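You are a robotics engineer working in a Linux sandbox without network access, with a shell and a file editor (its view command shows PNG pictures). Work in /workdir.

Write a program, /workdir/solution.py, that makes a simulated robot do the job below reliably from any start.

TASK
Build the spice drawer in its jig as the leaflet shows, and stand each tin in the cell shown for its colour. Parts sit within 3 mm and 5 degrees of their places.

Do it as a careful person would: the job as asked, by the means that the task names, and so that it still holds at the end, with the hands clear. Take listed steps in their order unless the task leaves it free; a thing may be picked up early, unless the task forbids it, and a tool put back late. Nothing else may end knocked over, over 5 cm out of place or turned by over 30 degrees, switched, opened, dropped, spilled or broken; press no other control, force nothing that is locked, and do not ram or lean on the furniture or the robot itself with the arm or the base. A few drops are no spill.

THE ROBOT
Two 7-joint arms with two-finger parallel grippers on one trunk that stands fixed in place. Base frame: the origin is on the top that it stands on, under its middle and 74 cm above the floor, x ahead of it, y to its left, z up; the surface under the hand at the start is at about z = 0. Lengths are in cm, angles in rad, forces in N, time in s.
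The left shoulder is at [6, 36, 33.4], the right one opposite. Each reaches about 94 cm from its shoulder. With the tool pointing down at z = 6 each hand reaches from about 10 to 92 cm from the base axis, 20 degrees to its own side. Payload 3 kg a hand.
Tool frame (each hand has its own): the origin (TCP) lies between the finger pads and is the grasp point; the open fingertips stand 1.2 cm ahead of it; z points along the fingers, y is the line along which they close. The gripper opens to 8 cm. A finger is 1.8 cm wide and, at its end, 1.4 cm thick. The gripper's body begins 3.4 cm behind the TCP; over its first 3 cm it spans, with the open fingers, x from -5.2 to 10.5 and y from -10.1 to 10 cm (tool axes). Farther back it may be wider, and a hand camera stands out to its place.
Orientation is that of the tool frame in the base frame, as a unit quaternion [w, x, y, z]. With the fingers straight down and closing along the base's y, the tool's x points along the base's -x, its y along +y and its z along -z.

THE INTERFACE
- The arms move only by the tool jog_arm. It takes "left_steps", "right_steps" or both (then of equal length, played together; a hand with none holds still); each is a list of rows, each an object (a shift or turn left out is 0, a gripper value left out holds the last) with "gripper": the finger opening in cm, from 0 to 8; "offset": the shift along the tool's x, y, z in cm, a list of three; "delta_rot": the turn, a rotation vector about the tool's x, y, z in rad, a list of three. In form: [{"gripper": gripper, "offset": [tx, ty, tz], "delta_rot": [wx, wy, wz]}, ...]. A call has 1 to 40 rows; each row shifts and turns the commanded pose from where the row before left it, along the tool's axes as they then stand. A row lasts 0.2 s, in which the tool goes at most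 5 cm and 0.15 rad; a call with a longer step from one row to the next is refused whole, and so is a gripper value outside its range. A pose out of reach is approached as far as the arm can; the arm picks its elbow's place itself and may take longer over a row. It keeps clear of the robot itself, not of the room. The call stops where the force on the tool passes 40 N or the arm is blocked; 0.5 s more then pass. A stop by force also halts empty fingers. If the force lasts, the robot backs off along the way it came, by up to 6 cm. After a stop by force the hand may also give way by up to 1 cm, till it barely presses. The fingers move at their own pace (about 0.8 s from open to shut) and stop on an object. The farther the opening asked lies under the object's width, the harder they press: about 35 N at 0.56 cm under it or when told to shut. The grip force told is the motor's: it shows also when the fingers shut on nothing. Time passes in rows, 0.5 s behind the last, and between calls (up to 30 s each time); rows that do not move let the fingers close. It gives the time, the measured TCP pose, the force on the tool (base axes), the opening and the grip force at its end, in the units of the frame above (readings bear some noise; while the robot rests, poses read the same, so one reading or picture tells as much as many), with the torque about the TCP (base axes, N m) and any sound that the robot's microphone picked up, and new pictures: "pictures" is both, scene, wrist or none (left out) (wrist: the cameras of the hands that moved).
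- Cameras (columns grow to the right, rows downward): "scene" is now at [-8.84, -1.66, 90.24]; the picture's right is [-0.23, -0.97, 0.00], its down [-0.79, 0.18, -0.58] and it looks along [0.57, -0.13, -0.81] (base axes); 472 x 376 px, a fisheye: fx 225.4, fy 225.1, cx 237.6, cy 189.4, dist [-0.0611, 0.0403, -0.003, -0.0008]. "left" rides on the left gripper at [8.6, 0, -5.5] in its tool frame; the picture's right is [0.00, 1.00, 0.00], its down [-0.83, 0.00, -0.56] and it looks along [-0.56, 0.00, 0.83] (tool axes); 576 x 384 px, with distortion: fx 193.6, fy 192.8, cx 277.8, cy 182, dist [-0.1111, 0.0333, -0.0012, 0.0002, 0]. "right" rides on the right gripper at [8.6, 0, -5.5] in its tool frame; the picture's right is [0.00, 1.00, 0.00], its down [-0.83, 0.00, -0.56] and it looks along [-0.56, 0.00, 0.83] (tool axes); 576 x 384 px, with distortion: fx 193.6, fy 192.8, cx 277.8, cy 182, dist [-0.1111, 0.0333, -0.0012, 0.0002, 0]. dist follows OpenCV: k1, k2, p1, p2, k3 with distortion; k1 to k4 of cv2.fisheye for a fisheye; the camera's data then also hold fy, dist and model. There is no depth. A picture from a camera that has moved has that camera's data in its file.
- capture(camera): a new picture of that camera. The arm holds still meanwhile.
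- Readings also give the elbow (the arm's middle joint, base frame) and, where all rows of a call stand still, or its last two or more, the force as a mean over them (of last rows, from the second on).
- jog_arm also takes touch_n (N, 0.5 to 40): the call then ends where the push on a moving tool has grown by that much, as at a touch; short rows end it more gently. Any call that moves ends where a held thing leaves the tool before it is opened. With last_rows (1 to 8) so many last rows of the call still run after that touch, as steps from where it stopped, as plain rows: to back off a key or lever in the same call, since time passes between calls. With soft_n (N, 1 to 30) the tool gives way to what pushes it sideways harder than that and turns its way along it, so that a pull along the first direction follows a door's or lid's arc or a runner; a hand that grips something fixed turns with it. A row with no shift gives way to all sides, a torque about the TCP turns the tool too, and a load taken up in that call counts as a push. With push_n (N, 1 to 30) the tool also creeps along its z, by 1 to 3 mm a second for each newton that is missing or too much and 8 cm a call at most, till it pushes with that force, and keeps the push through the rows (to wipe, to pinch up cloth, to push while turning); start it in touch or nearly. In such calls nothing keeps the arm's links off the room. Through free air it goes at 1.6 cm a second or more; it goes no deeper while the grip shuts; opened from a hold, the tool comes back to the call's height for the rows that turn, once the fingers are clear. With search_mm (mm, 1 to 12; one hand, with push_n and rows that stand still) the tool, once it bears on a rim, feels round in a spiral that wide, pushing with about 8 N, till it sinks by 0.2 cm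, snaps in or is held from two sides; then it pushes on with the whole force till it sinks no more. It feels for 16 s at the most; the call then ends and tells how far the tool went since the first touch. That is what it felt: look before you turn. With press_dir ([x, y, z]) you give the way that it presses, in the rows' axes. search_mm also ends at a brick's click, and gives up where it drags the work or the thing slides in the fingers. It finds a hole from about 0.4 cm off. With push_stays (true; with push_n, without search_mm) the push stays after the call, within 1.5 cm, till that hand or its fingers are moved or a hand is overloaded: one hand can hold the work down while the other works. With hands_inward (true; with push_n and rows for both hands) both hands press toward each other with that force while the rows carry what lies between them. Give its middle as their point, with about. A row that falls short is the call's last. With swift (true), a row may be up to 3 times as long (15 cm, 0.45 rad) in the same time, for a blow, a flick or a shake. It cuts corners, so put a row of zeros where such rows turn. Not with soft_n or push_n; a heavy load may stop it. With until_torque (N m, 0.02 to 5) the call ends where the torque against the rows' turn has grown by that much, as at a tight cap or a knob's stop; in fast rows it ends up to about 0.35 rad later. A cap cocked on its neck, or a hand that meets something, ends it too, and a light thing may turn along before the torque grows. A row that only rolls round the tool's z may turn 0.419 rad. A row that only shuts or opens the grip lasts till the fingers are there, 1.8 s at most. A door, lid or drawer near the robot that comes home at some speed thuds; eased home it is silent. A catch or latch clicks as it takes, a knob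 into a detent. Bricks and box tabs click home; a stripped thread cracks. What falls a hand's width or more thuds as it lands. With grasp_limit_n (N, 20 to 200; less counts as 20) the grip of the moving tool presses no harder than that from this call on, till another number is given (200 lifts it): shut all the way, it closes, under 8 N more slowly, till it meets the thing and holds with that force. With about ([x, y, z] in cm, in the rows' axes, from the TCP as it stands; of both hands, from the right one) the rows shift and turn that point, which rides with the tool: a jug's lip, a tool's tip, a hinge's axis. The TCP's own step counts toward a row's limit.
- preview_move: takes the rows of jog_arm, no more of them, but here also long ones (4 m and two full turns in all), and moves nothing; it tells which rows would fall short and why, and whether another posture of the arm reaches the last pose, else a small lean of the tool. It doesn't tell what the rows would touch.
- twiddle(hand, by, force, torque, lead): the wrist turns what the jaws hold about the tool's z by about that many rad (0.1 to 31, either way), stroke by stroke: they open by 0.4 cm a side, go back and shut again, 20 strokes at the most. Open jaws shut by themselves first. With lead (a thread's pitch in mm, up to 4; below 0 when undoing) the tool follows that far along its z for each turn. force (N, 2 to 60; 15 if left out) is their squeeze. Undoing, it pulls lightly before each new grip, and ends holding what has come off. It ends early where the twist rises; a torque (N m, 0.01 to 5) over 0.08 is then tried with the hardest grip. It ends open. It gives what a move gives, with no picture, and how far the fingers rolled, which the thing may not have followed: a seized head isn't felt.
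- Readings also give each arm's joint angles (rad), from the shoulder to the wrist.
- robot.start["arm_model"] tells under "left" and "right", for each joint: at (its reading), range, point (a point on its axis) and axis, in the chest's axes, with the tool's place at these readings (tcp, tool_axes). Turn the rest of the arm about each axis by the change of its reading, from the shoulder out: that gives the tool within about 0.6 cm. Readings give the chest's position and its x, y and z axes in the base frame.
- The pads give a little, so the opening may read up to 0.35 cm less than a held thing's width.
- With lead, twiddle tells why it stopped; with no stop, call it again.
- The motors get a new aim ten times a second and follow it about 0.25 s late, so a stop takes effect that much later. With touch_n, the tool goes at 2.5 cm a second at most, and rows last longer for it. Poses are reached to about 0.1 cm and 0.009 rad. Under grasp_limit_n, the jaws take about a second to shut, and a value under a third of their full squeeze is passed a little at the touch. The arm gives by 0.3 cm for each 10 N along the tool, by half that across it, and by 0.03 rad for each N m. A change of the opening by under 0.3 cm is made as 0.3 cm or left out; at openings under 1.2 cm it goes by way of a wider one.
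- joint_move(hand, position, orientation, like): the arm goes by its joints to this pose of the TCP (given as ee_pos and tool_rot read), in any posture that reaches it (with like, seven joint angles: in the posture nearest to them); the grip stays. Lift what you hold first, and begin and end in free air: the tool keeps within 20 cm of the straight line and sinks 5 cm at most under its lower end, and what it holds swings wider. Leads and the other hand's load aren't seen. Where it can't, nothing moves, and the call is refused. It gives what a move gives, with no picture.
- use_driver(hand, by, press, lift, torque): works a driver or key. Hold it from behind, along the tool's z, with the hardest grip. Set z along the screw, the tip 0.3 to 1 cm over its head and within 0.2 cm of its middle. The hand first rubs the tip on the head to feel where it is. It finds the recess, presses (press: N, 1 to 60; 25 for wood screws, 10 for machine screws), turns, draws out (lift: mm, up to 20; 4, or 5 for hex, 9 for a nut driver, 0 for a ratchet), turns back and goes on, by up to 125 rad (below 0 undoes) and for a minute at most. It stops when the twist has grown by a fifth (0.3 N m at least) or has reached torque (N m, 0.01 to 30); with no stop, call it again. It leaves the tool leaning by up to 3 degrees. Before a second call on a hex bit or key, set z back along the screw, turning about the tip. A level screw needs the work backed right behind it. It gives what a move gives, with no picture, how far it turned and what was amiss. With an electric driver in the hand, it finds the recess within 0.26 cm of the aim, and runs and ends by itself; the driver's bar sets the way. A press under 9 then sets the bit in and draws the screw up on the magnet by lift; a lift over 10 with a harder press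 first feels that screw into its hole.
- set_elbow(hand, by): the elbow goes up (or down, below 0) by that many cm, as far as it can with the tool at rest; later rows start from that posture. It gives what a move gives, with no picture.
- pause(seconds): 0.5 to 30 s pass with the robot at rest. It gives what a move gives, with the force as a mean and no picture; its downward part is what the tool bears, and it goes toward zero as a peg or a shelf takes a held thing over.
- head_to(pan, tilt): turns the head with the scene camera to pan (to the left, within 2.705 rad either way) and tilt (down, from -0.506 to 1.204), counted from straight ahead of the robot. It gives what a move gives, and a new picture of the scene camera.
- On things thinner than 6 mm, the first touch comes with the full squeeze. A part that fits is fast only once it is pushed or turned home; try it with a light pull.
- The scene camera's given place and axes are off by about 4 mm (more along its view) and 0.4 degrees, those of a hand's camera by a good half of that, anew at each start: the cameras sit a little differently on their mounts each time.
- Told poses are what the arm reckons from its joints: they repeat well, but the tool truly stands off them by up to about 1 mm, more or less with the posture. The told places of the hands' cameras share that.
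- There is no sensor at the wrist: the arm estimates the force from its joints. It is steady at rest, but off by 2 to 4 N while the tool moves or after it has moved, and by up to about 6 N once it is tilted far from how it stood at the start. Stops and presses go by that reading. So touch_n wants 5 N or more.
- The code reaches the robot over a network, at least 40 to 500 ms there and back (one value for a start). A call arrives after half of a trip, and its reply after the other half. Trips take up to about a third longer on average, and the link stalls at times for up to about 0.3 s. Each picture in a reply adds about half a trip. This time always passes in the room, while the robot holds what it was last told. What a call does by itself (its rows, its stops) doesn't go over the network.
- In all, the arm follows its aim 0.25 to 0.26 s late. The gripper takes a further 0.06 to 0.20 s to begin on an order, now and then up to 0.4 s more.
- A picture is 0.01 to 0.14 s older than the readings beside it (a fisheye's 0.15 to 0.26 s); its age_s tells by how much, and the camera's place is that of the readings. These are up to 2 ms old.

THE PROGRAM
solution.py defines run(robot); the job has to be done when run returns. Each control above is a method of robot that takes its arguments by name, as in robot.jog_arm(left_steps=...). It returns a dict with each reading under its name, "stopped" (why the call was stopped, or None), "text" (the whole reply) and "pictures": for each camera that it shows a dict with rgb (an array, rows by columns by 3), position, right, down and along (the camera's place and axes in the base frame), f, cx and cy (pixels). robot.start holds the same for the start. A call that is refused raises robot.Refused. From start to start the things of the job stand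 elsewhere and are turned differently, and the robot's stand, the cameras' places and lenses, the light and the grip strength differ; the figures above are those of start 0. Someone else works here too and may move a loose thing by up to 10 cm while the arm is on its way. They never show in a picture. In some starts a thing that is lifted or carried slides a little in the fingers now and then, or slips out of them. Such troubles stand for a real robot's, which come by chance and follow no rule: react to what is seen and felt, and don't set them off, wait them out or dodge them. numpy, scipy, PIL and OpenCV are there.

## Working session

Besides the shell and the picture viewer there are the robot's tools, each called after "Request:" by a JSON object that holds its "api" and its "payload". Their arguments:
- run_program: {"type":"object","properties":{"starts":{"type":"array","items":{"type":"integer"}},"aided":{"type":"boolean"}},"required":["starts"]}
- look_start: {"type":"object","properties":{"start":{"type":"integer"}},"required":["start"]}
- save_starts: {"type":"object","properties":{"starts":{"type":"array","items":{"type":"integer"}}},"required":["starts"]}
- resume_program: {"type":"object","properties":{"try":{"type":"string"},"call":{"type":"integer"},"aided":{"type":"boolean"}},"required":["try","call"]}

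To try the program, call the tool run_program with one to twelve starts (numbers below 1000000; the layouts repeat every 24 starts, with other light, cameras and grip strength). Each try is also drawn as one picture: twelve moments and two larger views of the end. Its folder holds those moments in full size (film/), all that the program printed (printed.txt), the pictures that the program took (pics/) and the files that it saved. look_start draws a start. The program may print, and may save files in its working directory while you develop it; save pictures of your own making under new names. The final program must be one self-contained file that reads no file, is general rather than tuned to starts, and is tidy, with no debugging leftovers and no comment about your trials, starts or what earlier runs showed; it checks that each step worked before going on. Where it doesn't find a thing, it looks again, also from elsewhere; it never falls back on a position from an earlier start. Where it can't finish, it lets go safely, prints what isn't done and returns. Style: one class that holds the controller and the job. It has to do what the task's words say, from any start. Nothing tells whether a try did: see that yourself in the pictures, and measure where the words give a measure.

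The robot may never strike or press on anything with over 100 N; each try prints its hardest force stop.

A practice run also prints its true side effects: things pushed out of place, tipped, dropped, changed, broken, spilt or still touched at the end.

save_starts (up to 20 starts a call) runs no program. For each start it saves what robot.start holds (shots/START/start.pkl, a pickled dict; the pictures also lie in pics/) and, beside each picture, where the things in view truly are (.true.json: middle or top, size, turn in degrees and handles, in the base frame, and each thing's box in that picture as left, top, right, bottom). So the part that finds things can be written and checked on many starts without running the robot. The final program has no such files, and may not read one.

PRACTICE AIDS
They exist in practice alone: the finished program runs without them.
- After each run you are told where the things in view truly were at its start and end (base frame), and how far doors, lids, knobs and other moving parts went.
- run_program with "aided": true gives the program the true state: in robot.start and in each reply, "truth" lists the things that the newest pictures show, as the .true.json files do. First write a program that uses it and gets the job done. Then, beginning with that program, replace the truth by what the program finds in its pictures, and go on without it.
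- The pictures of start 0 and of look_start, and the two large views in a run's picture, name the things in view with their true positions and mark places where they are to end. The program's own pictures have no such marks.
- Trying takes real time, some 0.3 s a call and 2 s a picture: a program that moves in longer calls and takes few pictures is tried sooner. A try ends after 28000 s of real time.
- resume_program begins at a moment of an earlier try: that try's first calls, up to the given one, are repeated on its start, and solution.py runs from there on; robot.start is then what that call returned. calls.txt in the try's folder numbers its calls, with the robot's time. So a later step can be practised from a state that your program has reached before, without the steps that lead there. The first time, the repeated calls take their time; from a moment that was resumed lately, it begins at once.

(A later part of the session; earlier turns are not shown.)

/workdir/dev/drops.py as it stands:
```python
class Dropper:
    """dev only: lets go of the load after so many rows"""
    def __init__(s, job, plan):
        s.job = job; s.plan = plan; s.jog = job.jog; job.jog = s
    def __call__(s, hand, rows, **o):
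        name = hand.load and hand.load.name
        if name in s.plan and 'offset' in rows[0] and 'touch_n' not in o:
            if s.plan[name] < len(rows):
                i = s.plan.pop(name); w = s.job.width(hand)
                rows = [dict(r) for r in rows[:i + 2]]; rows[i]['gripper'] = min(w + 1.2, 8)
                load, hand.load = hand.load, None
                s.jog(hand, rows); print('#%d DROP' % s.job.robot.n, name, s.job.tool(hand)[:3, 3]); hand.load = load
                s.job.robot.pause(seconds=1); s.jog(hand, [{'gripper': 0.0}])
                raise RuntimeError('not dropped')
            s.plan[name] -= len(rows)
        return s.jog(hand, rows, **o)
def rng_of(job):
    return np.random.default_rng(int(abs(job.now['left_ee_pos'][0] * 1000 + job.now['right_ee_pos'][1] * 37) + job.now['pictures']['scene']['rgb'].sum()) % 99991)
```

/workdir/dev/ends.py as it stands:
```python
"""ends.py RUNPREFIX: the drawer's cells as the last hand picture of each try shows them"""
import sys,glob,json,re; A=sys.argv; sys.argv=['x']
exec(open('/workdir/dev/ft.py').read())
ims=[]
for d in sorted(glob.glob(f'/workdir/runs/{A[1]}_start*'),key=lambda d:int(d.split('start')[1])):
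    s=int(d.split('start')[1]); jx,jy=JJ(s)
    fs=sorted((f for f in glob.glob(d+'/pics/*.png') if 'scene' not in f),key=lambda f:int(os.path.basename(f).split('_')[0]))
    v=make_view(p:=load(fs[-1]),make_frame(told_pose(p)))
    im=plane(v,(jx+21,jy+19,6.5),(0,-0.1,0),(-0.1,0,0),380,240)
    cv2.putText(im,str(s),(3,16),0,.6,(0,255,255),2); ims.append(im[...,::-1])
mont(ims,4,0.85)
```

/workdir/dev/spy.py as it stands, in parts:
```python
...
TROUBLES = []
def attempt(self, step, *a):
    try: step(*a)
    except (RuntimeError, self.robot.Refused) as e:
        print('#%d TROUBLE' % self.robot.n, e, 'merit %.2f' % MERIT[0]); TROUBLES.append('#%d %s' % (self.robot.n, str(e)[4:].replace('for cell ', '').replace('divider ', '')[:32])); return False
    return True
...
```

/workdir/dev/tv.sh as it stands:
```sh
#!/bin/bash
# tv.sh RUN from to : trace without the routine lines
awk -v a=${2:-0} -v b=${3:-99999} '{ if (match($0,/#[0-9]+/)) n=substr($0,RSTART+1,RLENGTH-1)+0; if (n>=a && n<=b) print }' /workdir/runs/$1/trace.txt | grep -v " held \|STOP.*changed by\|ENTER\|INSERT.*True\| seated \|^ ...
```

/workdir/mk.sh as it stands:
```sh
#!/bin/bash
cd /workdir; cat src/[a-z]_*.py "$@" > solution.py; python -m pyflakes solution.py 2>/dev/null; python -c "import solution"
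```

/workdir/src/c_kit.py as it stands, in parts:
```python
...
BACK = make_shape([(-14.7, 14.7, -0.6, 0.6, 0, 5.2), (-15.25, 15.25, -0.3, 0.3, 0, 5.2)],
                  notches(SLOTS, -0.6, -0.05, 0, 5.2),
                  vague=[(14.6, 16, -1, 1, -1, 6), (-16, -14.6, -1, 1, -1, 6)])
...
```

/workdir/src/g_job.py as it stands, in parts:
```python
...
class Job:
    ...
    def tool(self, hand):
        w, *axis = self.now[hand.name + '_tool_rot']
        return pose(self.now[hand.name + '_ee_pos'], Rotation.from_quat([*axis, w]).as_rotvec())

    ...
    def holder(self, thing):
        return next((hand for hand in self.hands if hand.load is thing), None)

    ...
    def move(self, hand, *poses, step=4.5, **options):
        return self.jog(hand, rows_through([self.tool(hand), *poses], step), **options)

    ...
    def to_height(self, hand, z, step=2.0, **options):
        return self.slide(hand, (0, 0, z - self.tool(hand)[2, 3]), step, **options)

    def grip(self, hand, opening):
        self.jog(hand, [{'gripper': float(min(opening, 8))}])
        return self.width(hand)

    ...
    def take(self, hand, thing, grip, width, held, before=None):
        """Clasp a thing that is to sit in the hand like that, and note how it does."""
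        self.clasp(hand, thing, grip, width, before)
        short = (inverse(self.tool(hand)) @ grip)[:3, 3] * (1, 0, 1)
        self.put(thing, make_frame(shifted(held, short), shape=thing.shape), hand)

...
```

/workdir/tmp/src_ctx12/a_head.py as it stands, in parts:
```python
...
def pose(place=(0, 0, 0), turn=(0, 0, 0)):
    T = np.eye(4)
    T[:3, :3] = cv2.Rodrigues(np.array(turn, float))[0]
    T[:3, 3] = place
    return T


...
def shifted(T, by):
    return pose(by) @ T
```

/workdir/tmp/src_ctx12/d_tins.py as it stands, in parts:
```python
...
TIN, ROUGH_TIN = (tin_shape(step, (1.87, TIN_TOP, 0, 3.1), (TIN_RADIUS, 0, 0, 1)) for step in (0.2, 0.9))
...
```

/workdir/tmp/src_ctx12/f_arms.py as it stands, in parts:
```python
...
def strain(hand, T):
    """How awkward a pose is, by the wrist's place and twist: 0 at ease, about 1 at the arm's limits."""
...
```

View /workdir/tmp/m.png

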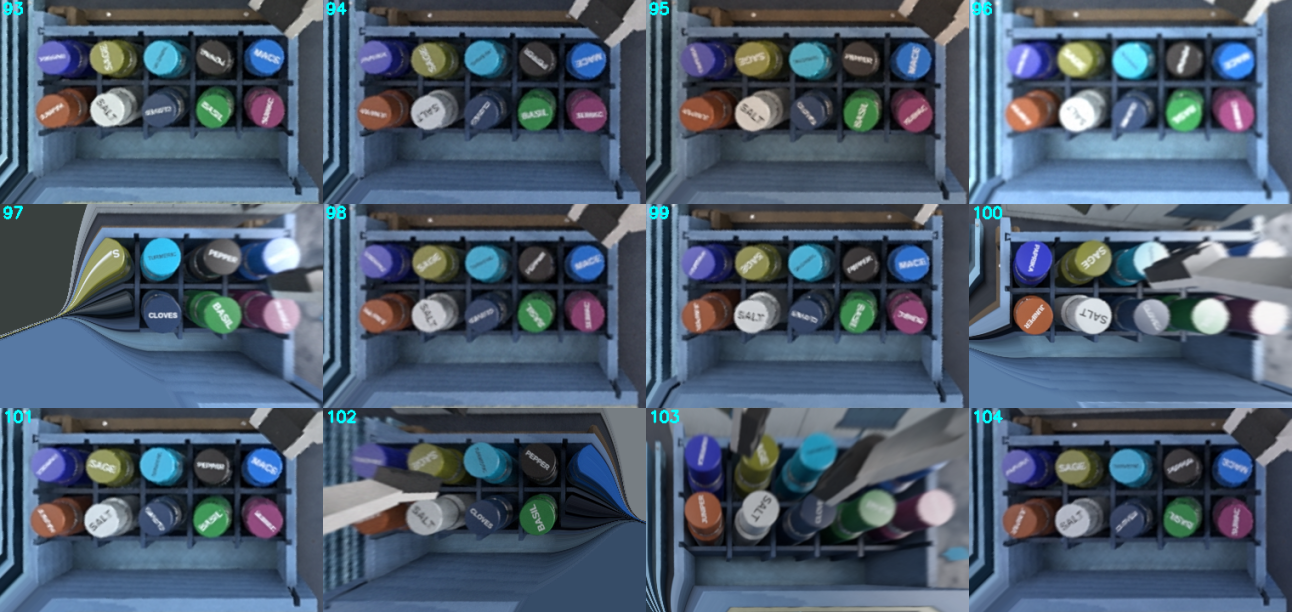

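```bash
cd /workdir; sed -i 's/ims.append(im\[...,::-1\])/ims.append(im)/' dev/ends.py; grep -h INSPECT runs/043_start*/trace.txt | cut -c1-90; cat > dev/chaos_c.py <<'E'
def script(job):
    rng = rng_of(job); plan = {job.boards[k].name for k in rng.permutation(9)[:6]}; take = job.take_board
    def take_board(board):
        take(board)
        if board.name in plan:
            plan.discard(board.name); hand = job.left; T = job.tool(hand)
            by = (rng.normal(0, 0.7), rng.choice([-1, 1]) * rng.uniform(0.25, 1.2), -rng.uniform(0, 3.5))
            job.move(hand, shifted(T, by) @ pose(turn=(rng.normal(0, 0.04), rng.normal(0, 0.06), rng.normal(0, 0.02))), step=1)
            hand.load = None; job.grip(hand, 3.5); hand.load = board
            print('#%d DROP' % job.robot.n, board.name, np.array(by)); job.to_height(hand, 13); job.grip(hand, 0)
    job.take_board = take_board
    if any(job.attempt(job.survey, a) for a in (0, 5, -4)): bulk_work(job, job.boards)
    for hand in sorted(job.hands, key=lambda hand: hand.parked): job.attempt(job.clear_away, hand)
def bulk_work(self, things):
    failed = []
    while thing := next(iter([t for t in things if self.holder(t) or not t.frame] + [t for t in things if not t.done]), None):
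        thing.steps += 1
        if thing.steps > 13:
            print('#%d GIVEUP' % self.robot.n, thing.name); failed.append(thing.name); break
        self.attempt(self.unroll, self.right)
        self.attempt(self.locate if not thing.frame else self.move_tin if thing.shape is TIN else self.mount_board, thing)
    TROUBLES[:] = ['%d troubles' % len(TROUBLES)] + ['GIVEUP ' + f for f in failed]
E
./mk.sh dev/spy.py dev/drops.py dev/chaos_c.py
```

```text
#585 INSPECT 1:0.07 0:0.24 1:0.22 1:0.19 1:0.11 1:0.10 1:0.11 1:0.11 1:0.09 1:0.18
#660 INSPECT 1:0.11 1:0.12 1:0.09 1:0.04 1:0.07 1:0.05 1:0.08 1:0.18 1:0.03 1:0.08
#562 INSPECT 1:0.04 1:0.02 0:0.26 1:0.04 1:0.06 1:0.03 1:0.11 1:0.07 1:0.10 1:0.07
#573 INSPECT 1:0.12 1:0.08 1:0.09 1:0.17 1:0.15 1:0.04 0:0.23 1:0.10 1:0.18 1:0.19
#683 INSPECT 1:0.07 1:0.09 1:0.11 1:0.05 1:0.05 1:0.12 1:0.07 1:0.05 1:0.04 1:0.15
#559 INSPECT 1:0.04 1:0.03 1:0.11 1:0.07 1:0.06 1:0.09 1:0.12 1:0.13 1:0.05 1:0.07
#657 INSPECT 1:0.14 1:0.07 1:0.14 1:0.10 1:0.08 1:0.06 1:0.03 1:0.09 1:0.06 1:0.14
#577 INSPECT 1:0.05 1:0.04 1:0.03 1:0.17 1:0.13 1:0.13 1:0.10 1:0.15 1:0.09 1:0.12
#782 INSPECT 1:0.16 1:0.08 1:0.12 1:0.06 1:0.12 1:0.06 1:0.10 1:0.06 1:0.10 1:0.10
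#592 INSPECT 1:0.14 1:0.15 1:0.17 0:0.26 1:0.11 1:0.02 1:0.11 1:0.04 1:0.05 1:0.07
#752 INSPECT 1:0.11 1:0.05 1:0.02 1:0.11 1:0.04 1:0.03 1:0.04 1:0.04 1:0.05 1:0.10
#654 INSPECT 1:0.02 1:0.06 1:0.06 1:0.13 1:0.04 1:0.06 1:0.09 1:0.06 1:0.20 1:0.15
```

Request:
{"api": "run_program", "payload": {"starts": [93,96,101,102,103,104], "aided": true}}

```text
start 93: the program ran to its end; ended at 759 s after 310 calls; force stops 0; side effects: none; picture: runs/050_start93/film.png
truly, at the start (base frame, cm): drawer side middle [37.1, 28.5, 3.2], turned 0.0 degrees; drawer side middle [37.1, 32.2, 3.2], turned 0.0 degrees; drawer back middle [37.5, 35.9, 3.2], turned 0.0 degrees; long divider middle [37.5, 39.6, 2.4], turned 0.0 degrees; long divider middle [37.5, 43.3, 2.4], turned 0.0 degrees; short divider middle [29.0, 47.0, 2.4], turned 0.0 degrees; short divider middle [29.0, 50.7, 2.4], turned 0.0 degrees; short divider middle [45.9, 47.0, 2.4], turned 0.0 degrees; short divider middle [45.9, 50.7, 2.4], turned 0.0 degrees; paprika tin middle [21.0, -34.3, 3.5], turned -82.0 degrees; sage tin middle [49.3, -25.8, 3.5], turned -26.0 degrees; turmeric tin middle [14.9, -2.9, 3.5], turned -167.0 degrees; pepper tin middle [34.2, -29.4, 3.5], turned 30.0 degrees; mace tin middle [39.6, -21.3, 3.5], turned -121.0 degrees; juniper tin middle [58.2, -28.0, 3.5], turned -109.0 degrees; salt tin middle [30.2, -15.0, 3.5], turned -162.0 degrees
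truly, at the end (base frame, cm): drawer side middle [39.5, 22.3, 3.4], turned 0.0 degrees; drawer side middle [40.8, 28.2, 2.4], turned -1.0 degrees; drawer back middle [37.5, 35.9, 3.2], turned 0.0 degrees; long divider middle [37.5, 39.6, 2.4], turned 0.0 degrees; long divider middle [37.5, 43.3, 2.4], turned 0.0 degrees; short divider middle [29.0, 47.0, 2.4], turned 0.0 degrees; short divider middle [29.0, 50.7, 2.4], turned 0.0 degrees; short divider middle [45.9, 47.0, 2.4], turned 0.0 degrees; short divider middle [45.9, 50.7, 2.4], turned 0.0 degrees; paprika tin middle [21.0, -34.3, 3.5], turned -82.0 degrees; sage tin middle [49.3, -25.8, 3.5], turned -26.0 degrees; turmeric tin middle [14.9, -2.9, 3.5], turned -167.0 degrees; pepper tin middle [34.2, -29.4, 3.5], turned 30.0 degrees; mace tin middle [39.6, -21.3, 3.5], turned -121.0 degrees; juniper tin middle [58.2, -28.0, 3.5], turned -109.0 degrees; salt tin middle [30.2, -15.0, 3.5], turned -162.0 degrees
END|1|0|cpu 388||12 troubles|GIVEUP right side

start 96: the program ran to its end; ended at 870 s after 397 calls; force stops 1, the hardest at 40 N; side effects: none; picture: runs/050_start96/film.png
truly, at the start (base frame, cm): drawer side middle [37.1, 38.5, 3.2], turned 0.0 degrees; drawer side middle [37.1, 42.2, 3.2], turned 0.0 degrees; drawer back middle [37.5, 45.9, 3.2], turned 0.0 degrees; long divider middle [37.5, 49.6, 2.4], turned 0.0 degrees; long divider middle [37.5, 53.3, 2.4], turned 0.0 degrees; short divider middle [29.0, 57.0, 2.4], turned 0.0 degrees; short divider middle [29.0, 60.7, 2.4], turned 0.0 degrees; short divider middle [45.9, 57.0, 2.4], turned 0.0 degrees; short divider middle [45.9, 60.7, 2.4], turned 0.0 degrees; paprika tin middle [32.3, -7.1, 3.5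], turned -70.0 degrees; sage tin middle [9.0, -9.4, 3.5], turned 18.0 degrees; turmeric tin middle [13.5, 5.2, 3.5], turned 130.0 degrees; pepper tin middle [22.1, -30.0, 3.5], turned -4.0 degrees; mace tin middle [36.5, -25.0, 3.5], turned 91.0 degrees; juniper tin middle [37.3, -18.2, 3.5], turned 11.0 degrees; salt tin middle [16.0, 21.6, 3.5], turned 71.0 degrees
truly, at the end (base frame, cm): drawer side middle [39.5, 32.3, 3.4], turned 0.0 degrees; drawer side middle [36.6, 40.0, 2.4], turned 0.0 degrees; drawer back middle [37.5, 45.9, 3.2], turned 0.0 degrees; long divider middle [37.5, 49.6, 2.4], turned 0.0 degrees; long divider middle [37.5, 53.3, 2.4], turned 0.0 degrees; short divider middle [29.0, 57.0, 2.4], turned 0.0 degrees; short divider middle [29.0, 60.7, 2.4], turned 0.0 degrees; short divider middle [45.9, 57.0, 2.4], turned 0.0 degrees; short divider middle [45.9, 60.7, 2.4], turned 0.0 degrees; paprika tin middle [32.3, -7.1, 3.5], turned -70.0 degrees; sage tin middle [9.0, -9.4, 3.5], turned 18.0 degrees; turmeric tin middle [13.5, 5.2, 3.5], turned 130.0 degrees; pepper tin middle [22.1, -30.0, 3.5], turned -4.0 degrees; mace tin middle [36.5, -25.0, 3.5], turned 91.0 degrees; juniper tin middle [37.3, -18.2, 3.5], turned 11.0 degrees; salt tin middle [16.0, 21.6, 3.5], turned 71.0 degrees
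END|1|0|cpu 373||11 troubles|GIVEUP right side

start 101: the program ran to its end; ended at 1189 s after 801 calls; force stops 0; side effects: none; picture: runs/050_start101/film.png
truly, at the start (base frame, cm): drawer side middle [37.1, 23.5, 3.2], turned 0.0 degrees; drawer side middle [37.1, 27.2, 3.2], turned 0.0 degrees; drawer back middle [37.5, 30.9, 3.2], turned 0.0 degrees; long divider middle [37.5, 34.6, 2.4], turned 0.0 degrees; long divider middle [37.5, 38.3, 2.4], turned 0.0 degrees; short divider middle [29.0, 42.0, 2.4], turned 0.0 degrees; short divider middle [29.0, 45.7, 2.4], turned 0.0 degrees; short divider middle [45.9, 42.0, 2.4], turned 0.0 degrees; short divider middle [45.9, 45.7, 2.4], turned 0.0 degrees; paprika tin middle [24.6, -23.5, 3.5], turned 174.0 degrees; sage tin middle [50.2, -25.2, 3.5], turned -146.0 degrees; pepper tin middle [7.1, -12.6, 3.5], turned -89.0 degrees; mace tin middle [25.2, -36.3, 3.5], turned -158.0 degrees; juniper tin middle [40.1, -43.1, 3.5], turned 139.0 degrees; salt tin middle [38.9, -19.9, 3.5], turned -80.0 degrees; cloves tin middle [18.1, -9.6, 3.5], turned 18.0 degrees
truly, at the end (base frame, cm): drawer side middle [39.6, 17.3, 3.4], turned 0.0 degrees; drawer side middle [39.5, -13.3, 3.4], turned 0.0 degrees; drawer back middle [47.6, 2.0, 3.4], turned -90.0 degrees; long divider middle [41.3, 2.0, 2.6], turned -90.0 degrees; long divider middle [35.3, 2.1, 2.6], turned -90.0 degrees; short divider middle [29.0, 42.0, 2.4], turned 0.0 degrees; short divider middle [29.0, 45.7, 2.4], turned 0.0 degrees; short divider middle [40.7, -7.0, 2.6], turned -1.0 degrees; short divider middle [40.7, -0.9, 2.6], turned -1.0 degrees; paprika tin middle [24.6, -23.5, 3.5], turned 174.0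 degrees; sage tin middle [50.2, -25.2, 3.5], turned -146.0 degrees; turmeric tin middle [18.3, -37.5, 3.5], turned -5.0 degrees; pepper tin middle [7.1, -12.6, 3.5], turned -89.0 degrees; mace tin middle [25.2, -36.3, 3.5], turned -158.0 degrees; juniper tin middle [40.1, -43.1, 3.5], turned 139.0 degrees; salt tin middle [38.9, -19.9, 3.5], turned -80.0 degrees
END|7|0|cpu 239||20 troubles|GIVEUP short divider 3

start 102: the program ran to its end; ended at 410 s after 176 calls; force stops 0; side effects: none; picture: runs/050_start102/film.png
truly, at the start (base frame, cm): drawer side middle [37.1, 18.5, 3.2], turned 0.0 degrees; drawer side middle [37.1, 22.2, 3.2], turned 0.0 degrees; drawer back middle [37.5, 25.9, 3.2], turned 0.0 degrees; long divider middle [37.5, 29.6, 2.4], turned 0.0 degrees; long divider middle [37.5, 33.3, 2.4], turned 0.0 degrees; short divider middle [29.0, 37.0, 2.4], turned 0.0 degrees; short divider middle [29.0, 40.7, 2.4], turned 0.0 degrees; short divider middle [45.9, 37.0, 2.4], turned 0.0 degrees; short divider middle [45.9, 40.7, 2.4], turned 0.0 degrees; paprika tin middle [37.5, -55.6, 3.5], turned 14.0 degrees; sage tin middle [48.4, -52.8, 3.5], turned 61.0 degrees; turmeric tin middle [9.8, -10.8, 3.5], turned 91.0 degrees; pepper tin middle [41.3, -32.2, 3.5], turned -156.0 degrees; juniper tin middle [20.7, -30.0, 3.5], turned -160.0 degrees; salt tin middle [29.1, -25.1, 3.5], turned -96.0 degrees; cloves tin middle [49.3, -33.8, 3.5], turned -171.0 degrees
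truly, at the end (base frame, cm): drawer side middle [39.5, 12.3, 3.4], turned 0.0 degrees; drawer side middle [37.2, 17.7, 2.4], turned 1.0 degrees; drawer back middle [37.5, 25.9, 3.2], turned 0.0 degrees; long divider middle [37.5, 29.6, 2.4], turned 0.0 degrees; long divider middle [37.5, 33.3, 2.4], turned 0.0 degrees; short divider middle [29.0, 37.0, 2.4], turned 0.0 degrees; short divider middle [29.0, 40.7, 2.4], turned 0.0 degrees; short divider middle [45.9, 37.0, 2.4], turned 0.0 degrees; short divider middle [45.9, 40.7, 2.4], turned 0.0 degrees; paprika tin middle [37.5, -55.6, 3.5], turned 14.0 degrees; sage tin middle [48.4, -52.8, 3.5], turned 61.0 degrees; turmeric tin middle [9.8, -10.8, 3.5], turned 91.0 degrees; pepper tin middle [41.3, -32.2, 3.5], turned -156.0 degrees; mace tin middle [22.1, -47.5, 3.5], turned 97.0 degrees; juniper tin middle [20.7, -30.0, 3.5], turned -160.0 degrees; salt tin middle [29.1, -25.1, 3.5], turned -96.0 degrees
END|1|0|cpu 233||7 troubles|GIVEUP right side

start 103: the program ran to its end; ended at 1547 s after 661 calls; force stops 0; side effects: none; picture: runs/050_start103/film.png
truly, at the start (base frame, cm): drawer side middle [37.1, 48.5, 3.2], turned 0.0 degrees; drawer side middle [37.1, 52.2, 3.2], turned 0.0 degrees; drawer back middle [37.5, 55.9, 3.2], turned 0.0 degrees; long divider middle [37.5, 59.6, 2.4], turned 0.0 degrees; long divider middle [37.5, 63.3, 2.4], turned 0.0 degrees; short divider middle [29.0, 67.0, 2.4], turned 0.0 degrees; short divider middle [29.0, 70.7, 2.4], turned 0.0 degrees; short divider middle [45.9, 67.0, 2.4], turned 0.0 degrees; short divider middle [45.9, 70.7, 2.4], turned 0.0 degrees; paprika tin middle [5.3, 13.3, 3.5], turned 154.0 degrees;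 sage tin middle [15.9, 20.1, 3.5], turned -121.0 degrees; turmeric tin middle [40.0, 3.4, 3.5], turned -106.0 degrees; pepper tin middle [30.7, -3.4, 3.5], turned -117.0 degrees; mace tin middle [39.3, -9.5, 3.5], turned -112.0 degrees; juniper tin middle [46.9, -22.3, 3.5], turned -55.0 degrees; salt tin middle [25.1, -21.3, 3.5], turned 122.0 degrees
truly, at the end (base frame, cm): drawer side middle [39.6, 42.3, 3.4], turned 0.0 degrees; drawer side middle [39.5, 11.7, 3.4], turned 0.0 degrees; drawer back middle [47.5, 27.0, 3.4], turned -90.0 degrees; long divider middle [41.2, 27.0, 2.6], turned -90.0 degrees; long divider middle [35.2, 27.0, 2.6], turned -90.0 degrees; short divider middle [29.0, 67.0, 2.4], turned 0.0 degrees; short divider middle [29.0, 70.7, 2.4], turned 0.0 degrees; short divider middle [46.4, 69.4, 2.1], turned 0.0 degrees; short divider middle [45.9, 70.9, 2.4], turned 0.0 degrees; paprika tin middle [5.3, 13.3, 3.5], turned 154.0 degrees; sage tin middle [15.9, 20.1, 3.5], turned -121.0 degrees; turmeric tin middle [40.0, 3.4, 3.5], turned -106.0 degrees; pepper tin middle [30.7, -3.4, 3.5], turned -117.0 degrees; mace tin middle [39.3, -9.5, 3.5], turned -112.0 degrees; juniper tin middle [46.9, -22.3, 3.5], turned -55.0 degrees; salt tin middle [25.1, -21.3, 3.5], turned 122.0 degrees
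END|5|0|cpu 529||15 troubles|GIVEUP short divider 1

start 104: the program ran to its end; ended at 1257 s after 662 calls; force stops 2, the hardest at 40 N; side effects: none; picture: runs/050_start104/film.png
truly, at the start (base frame, cm): drawer side middle [32.1, 28.5, 3.2], turned 0.0 degrees; drawer side middle [32.1, 32.2, 3.2], turned 0.0 degrees; drawer back middle [32.5, 35.9, 3.2], turned 0.0 degrees; long divider middle [32.5, 39.6, 2.4], turned 0.0 degrees; long divider middle [32.5, 43.3, 2.4], turned 0.0 degrees; short divider middle [24.0, 47.0, 2.4], turned 0.0 degrees; short divider middle [24.0, 50.7, 2.4], turned 0.0 degrees; short divider middle [40.9, 47.0, 2.4], turned 0.0 degrees; short divider middle [40.9, 50.7, 2.4], turned 0.0 degrees; paprika tin middle [29.8, -40.1, 3.5], turned -147.0 degrees; sage tin middle [32.3, -26.2, 3.5], turned -134.0 degrees; turmeric tin middle [23.9, -17.5, 3.5], turned -119.0 degrees; pepper tin middle [43.1, -41.5, 3.5], turned -125.0 degrees; mace tin middle [4.9, -22.8, 3.5], turned 28.0 degrees; juniper tin middle [52.3, -26.1, 3.5], turned 46.0 degrees; salt tin middle [14.3, 0.4, 3.5], turned -86.0 degrees
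truly, at the end (base frame, cm): drawer side middle [34.7, 22.3, 3.4], turned 0.0 degrees; drawer side middle [34.6, -8.3, 3.4], turned 0.0 degrees; drawer back middle [42.7, 7.0, 3.4], turned -90.0 degrees; long divider middle [36.3, 7.0, 2.6], turned -90.0 degrees; long divider middle [30.3, 7.0, 2.6], turned -90.0 degrees; short divider middle [38.2, 10.1, 4.7], turned -71.0 degrees; short divider middle [24.0, 50.7, 2.4], turned 0.0 degrees; short divider middle [35.7, -2.0, 2.6], turned 0.0 degrees; short divider middle [35.7, 4.0, 2.6], turned 0.0 degrees; paprika tin middle [29.8, -40.1, 3.5], turned -147.0 degrees; sage tin middle [32.3, -26.2, 3.5], turned -134.0 degrees; turmeric tin middle [23.9, -17.5, 3.5], turned -119.0 degrees; pepper tin middle [43.1, -41.5, 3.5], turned -125.0 degrees; mace tin middle [4.9, -22.8, 3.5], turned 28.0 degrees; juniper tin middle [52.3, -26.1, 3.5], turned 46.0 degrees; salt tin middle [14.3, 0.4, 3.5], turned -86.0 degrees
END|7|0|cpu 234||14 troubles|GIVEUP short divider 3
```

```bash
cd /workdir; cat > dev/tb.sh <<'E'
#!/bin/bash
/workdir/dev/tv.sh $1 ${2:-0} ${3:-99999} 400 | grep "DROP\|TROUBLE\|MATCH\|PLAN\|STOP\|took\|PASSED\|PUT BACK\|GIVEUP\|Error" | sed 's/ strain.*//; s/TROUBLE the \(left side\|right side\|back\|short divider .\|rear long divider\|front long divider\)/!/; s/MATCH [a-z 1-4]* \[[^]]*\] merit/M/; s/PLAN [a-z 1-4]* \[[^]]*\] left/P/; s/ merit .*//; s/ yaw / y/; s/ tilt / t/; s/ T [a-z]* */ T/; s/ \[[-0-9.]*, [-0-9.]*\]$//; s/, / /g; s/tool in thing //' | cut -c1-105
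E
chmod +x dev/tb.sh; for s in 93 96 102; do echo == $s; dev/tb.sh 050_start$s; done
```

```text
== 93
#65 DROP left side [0.14 0.32 -1.22]
#67 ! has slipped out of the fingers
#80 M 0.77 [36.99 26.98 3.24] y-2 t64 T[37.1 26.9 3.1] y0.0 t60
#83 P [32.83 -0.33 4.44 0.32 -0.32 0.51] open 4.1
#88 ! is not between the fingers
#101 M 0.80 [37.1 26.87 2.97] y-1 t60 T[37.1 26.9 3.0] y0.0 t61
#104 P [37.51 -0.29 4.03 0.28 -0.01 0.6] open 3.6
#109 ! is not between the fingers
#122 M 0.81 [37.09 26.88 2.99] y-0 t59 T[37.1 26.9 3.0] y0.0 t61
#125 P [38.64 -0.28 4.1 0.28 -0. 0.59] open 3.6
#130 ! is not between the fingers
#143 M 0.80 [37.17 26.87 2.95] y-1 t59 T[37.2 26.9 3.0] y0.0 t61
#146 P [39.88 -0.27 4.03 0.27 -0.01 0.59] open 3.6
#151 ! is not between the fingers
#164 M 0.81 [37.16 26.85 3.01] y-1 t59 T[37.2 26.9 3.0] y0.0 t61
#167 P [33.15 -0.35 4.65 0.34 -0.31 0.58] open 3.4
 #170 took left w 1.51 [0.02 0. 5.5 -0. -284.16 -0.]
 #178 PUT BACK [37.22 28.39 0.6] T[37.2 28.5 3.2] y0.0 t0
#228 DROP right side [1. 0.45 -1.98]
#230 ! has slipped out of the fingers
#243 M 0.80 [40.75 28.15 2.4] y-170 t91 T[40.8 28.2 2.4] y-1.0 t90
#243 ! lies where no hand can take it
#256 M 0.79 [40.75 28.16 2.4] y-163 t91 T[40.8 28.2 2.4] y-1.0 t90
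#256 ! lies where no hand can take it
#269 M 0.78 [40.75 28.15 2.4] y-162 t91 T[40.8 28.2 2.4] y-1.0 t90
#269 ! lies where no hand can take it
#282 M 0.79 [40.75 28.15 2.41] y-164 t91 T[40.8 28.2 2.4] y-1.0 t90
#282 ! lies where no hand can take it
#295 M 0.78 [40.75 28.16 2.43] y-152 t91 T[40.8 28.2 2.4] y-1.0 t90
#295 ! lies where no hand can take it
#308 M 0.77 [40.76 28.15 2.39] y-163 t91 T[40.8 28.2 2.4] y-1.0 t90
#308 ! lies where no hand can take it
#308 GIVEUP right side
== 96
#76 DROP left side [1.18 0.55 -3.14]
#78 ! has slipped out of the fingers
#91 M 0.68 [39.65 36.67 3.14] y-2 t70 T[39.8 36.7 3.1] y-1.0 t67
#94 P [36.06 -0.03 3.98 0. -0.01 0.47] open 4.7
#99 ! is not between the fingers
#112 M 0.71 [39.74 36.82 3.02] y-2 t70 T[39.9 36.8 2.9] y0.0 t67
#115 P [33.8 -0.03 4.04 0.02 -0.31 0.48] open 4.7
#120 ! is not between the fingers
#133 M 0.70 [39.85 36.79 3.02] y-2 t70 T[40.0 36.8 2.9] y0.0 t67
#136 P [36.34 -0.05 4.39 0.04 -0.01 0.63] open 3.4
 #139 took left w 1.36 [2.38 0. 5.71 0. 314.16 0.]
#140 ! has slipped out of the fingers
#153 M 0.81 [40.22 36.29 2.12] y-180 t109 T[40.3 36.3 2.2] y4.0 t108
#156 P [33.04 0. 3.13 0.07 -0.28 0.18] open 6.1
 #159 took left w 5.18 [-1.22 1.06 2.6 -31.13 -206. 206.]
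 #172 PASSED right 1.19 T[37.0 13.5 27.1] y-71.0 t1
 #182 took left w 1.15 [-0.99 0. 4.6 0. 314.16 0.]
 #184 PASSED left [36.88 13.53 26.99] pitch 0.5 T[36.9 13.5 27.1] y-71.0 t1
 #192 PUT BACK [38. 38.58 0.6] T[38.1 38.5 3.2] y0.0 t0
#201 ! has slipped out of the fingers
#214 M 0.73 [37.86 38.58 3.17] y0 t2 T[38.0 38.5 3.2] y0.0 t0
#217 P [32.01 0.08 5.17 -0.08 -0.01 0.03] open 2.6
 #220 took left w 1.15 [0.04 0. 4.64 0. 314.16 0.]
 #243 PUT BACK [38.1 38.58 0.6] T[38.1 38.5 3.2] y0.0 t0
 #271 STOP stopped in row 7 (left hand): the force on the tool passed its limit at 40 N (the readings are
#281 ! has slipped out of the fingers
#294 M 0.72 [36.76 42.22 3.16] y-0 t1 T[36.9 42.2 3.2] y0.0 t180
#297 P [31.41 0.2 5.16 -0.2 -0. 0.01] open 2.6
 #300 took left w 1.15 [0.08 0. 4.67 0. 314.16 0.]
 #317 PUT BACK [37.05 42.12 0.67] T[37.0 42.2 3.2] y0.0 t180
#328 DROP right side [-0.24 0.43 -0.59]
#330 ! has slipped out of the fingers
#343 M 0.73 [36.58 39.86 2.35] y-14 t89 T[36.6 40.0 2.4] y0.0 t90
#343 ! lies where no hand can take it
#356 M 0.73 [36.55 39.84 2.38] y-16 t89 T[36.6 40.0 2.4] y0.0 t90
#356 ! lies where no hand can take it
#369 M 0.73 [36.56 39.82 2.32] y-29 t89 T[36.6 40.0 2.4] y0.0 t90
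#369 ! lies where no hand can take it
#382 M 0.69 [36.54 39.8 2.35] y-17 t89 T[36.6 40.0 2.4] y0.0 t90
#382 ! lies where no hand can take it
#395 M 0.74 [36.57 39.81 2.33] y-16 t89 T[36.6 40.0 2.4] y0.0 t90
#395 GIVEUP right side
== 102
#94 DROP right side [-0.38 -1.02 -2.42]
#96 ! has slipped out of the fingers
#109 M 0.81 [37.2 17.66 2.36] y-147 t90 T[37.2 17.7 2.4] y1.0 t90
#109 ! lies where no hand can take it
#122 M 0.78 [37.2 17.67 2.39] y-161 t91 T[37.2 17.7 2.4] y1.0 t90
#122 ! lies where no hand can take it
#135 M 0.79 [37.2 17.65 2.34] y-19 t90 T[37.2 17.7 2.4] y1.0 t90
#135 ! lies where no hand can take it
#148 M 0.79 [37.2 17.66 2.37] y-165 t91 T[37.2 17.7 2.4] y1.0 t90
#148 ! lies where no hand can take it
#161 M 0.80 [37.17 17.64 2.36] y-158 t90 T[37.2 17.7 2.4] y1.0 t90
#161 ! lies where no hand can take it
#174 M 0.76 [37.19 17.64 2.36] y-154 t91 T[37.2 17.7 2.4] y1.0 t90
#174 ! lies where no hand can take it
#174 GIVEUP right side
```

```bash
cd /workdir && wc -l src/* && cat mk.sh && ls tmp | head -50
```

```text
    53 src/a_head.py
   300 src/b_vision.py
   123 src/c_kit.py
   119 src/d_tins.py
    30 src/e_leaflet.py
   129 src/f_arms.py
   237 src/f_fallen.py
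   130 src/f_grips.py
   445 src/g_job.py
   290 src/h_boards.py
   248 src/i_tins.py
  2104 total
#!/bin/bash
cd /workdir; cat src/[a-z]_*.py "$@" > solution.py; python -m pyflakes solution.py 2>/dev/null; python -c "import solution"
C_025_24.0.pkl
C_025_24.1.pkl
C_025_24.2.pkl
C_025_24.3.pkl
C_025_24.4.pkl
C_025_25.0.pkl
C_025_25.1.pkl
C_025_25.2.pkl
C_025_25.3.pkl
C_025_25.4.pkl
C_025_26.0.pkl
C_025_26.1.pkl
C_025_26.2.pkl
C_025_26.3.pkl
C_025_26.4.pkl
C_025_27.0.pkl
C_025_27.1.pkl
C_025_27.2.pkl
C_025_27.3.pkl
C_025_27.4.pkl
C_025_30.0.pkl
C_025_30.1.pkl
C_025_30.2.pkl
C_025_30.3.pkl
C_025_30.4.pkl
C_025_31.0.pkl
C_025_31.1.pkl
C_025_31.2.pkl
C_025_31.3.pkl
C_025_31.4.pkl
C_025_33.0.pkl
C_025_33.1.pkl
C_025_33.2.pkl
C_025_33.3.pkl
C_025_34.0.pkl
C_025_34.1.pkl
C_025_34.2.pkl
C_025_34.3.pkl
C_025_34.4.pkl
C_025_36.0.pkl
C_025_36.1.pkl
C_025_36.2.pkl
C_025_36.3.pkl
C_025_36.4.pkl
C_025_38.0.pkl
C_025_38.1.pkl
C_025_38.2.pkl
C_025_38.3.pkl
C_025_38.4.pkl
C_025_44.0.pkl
```

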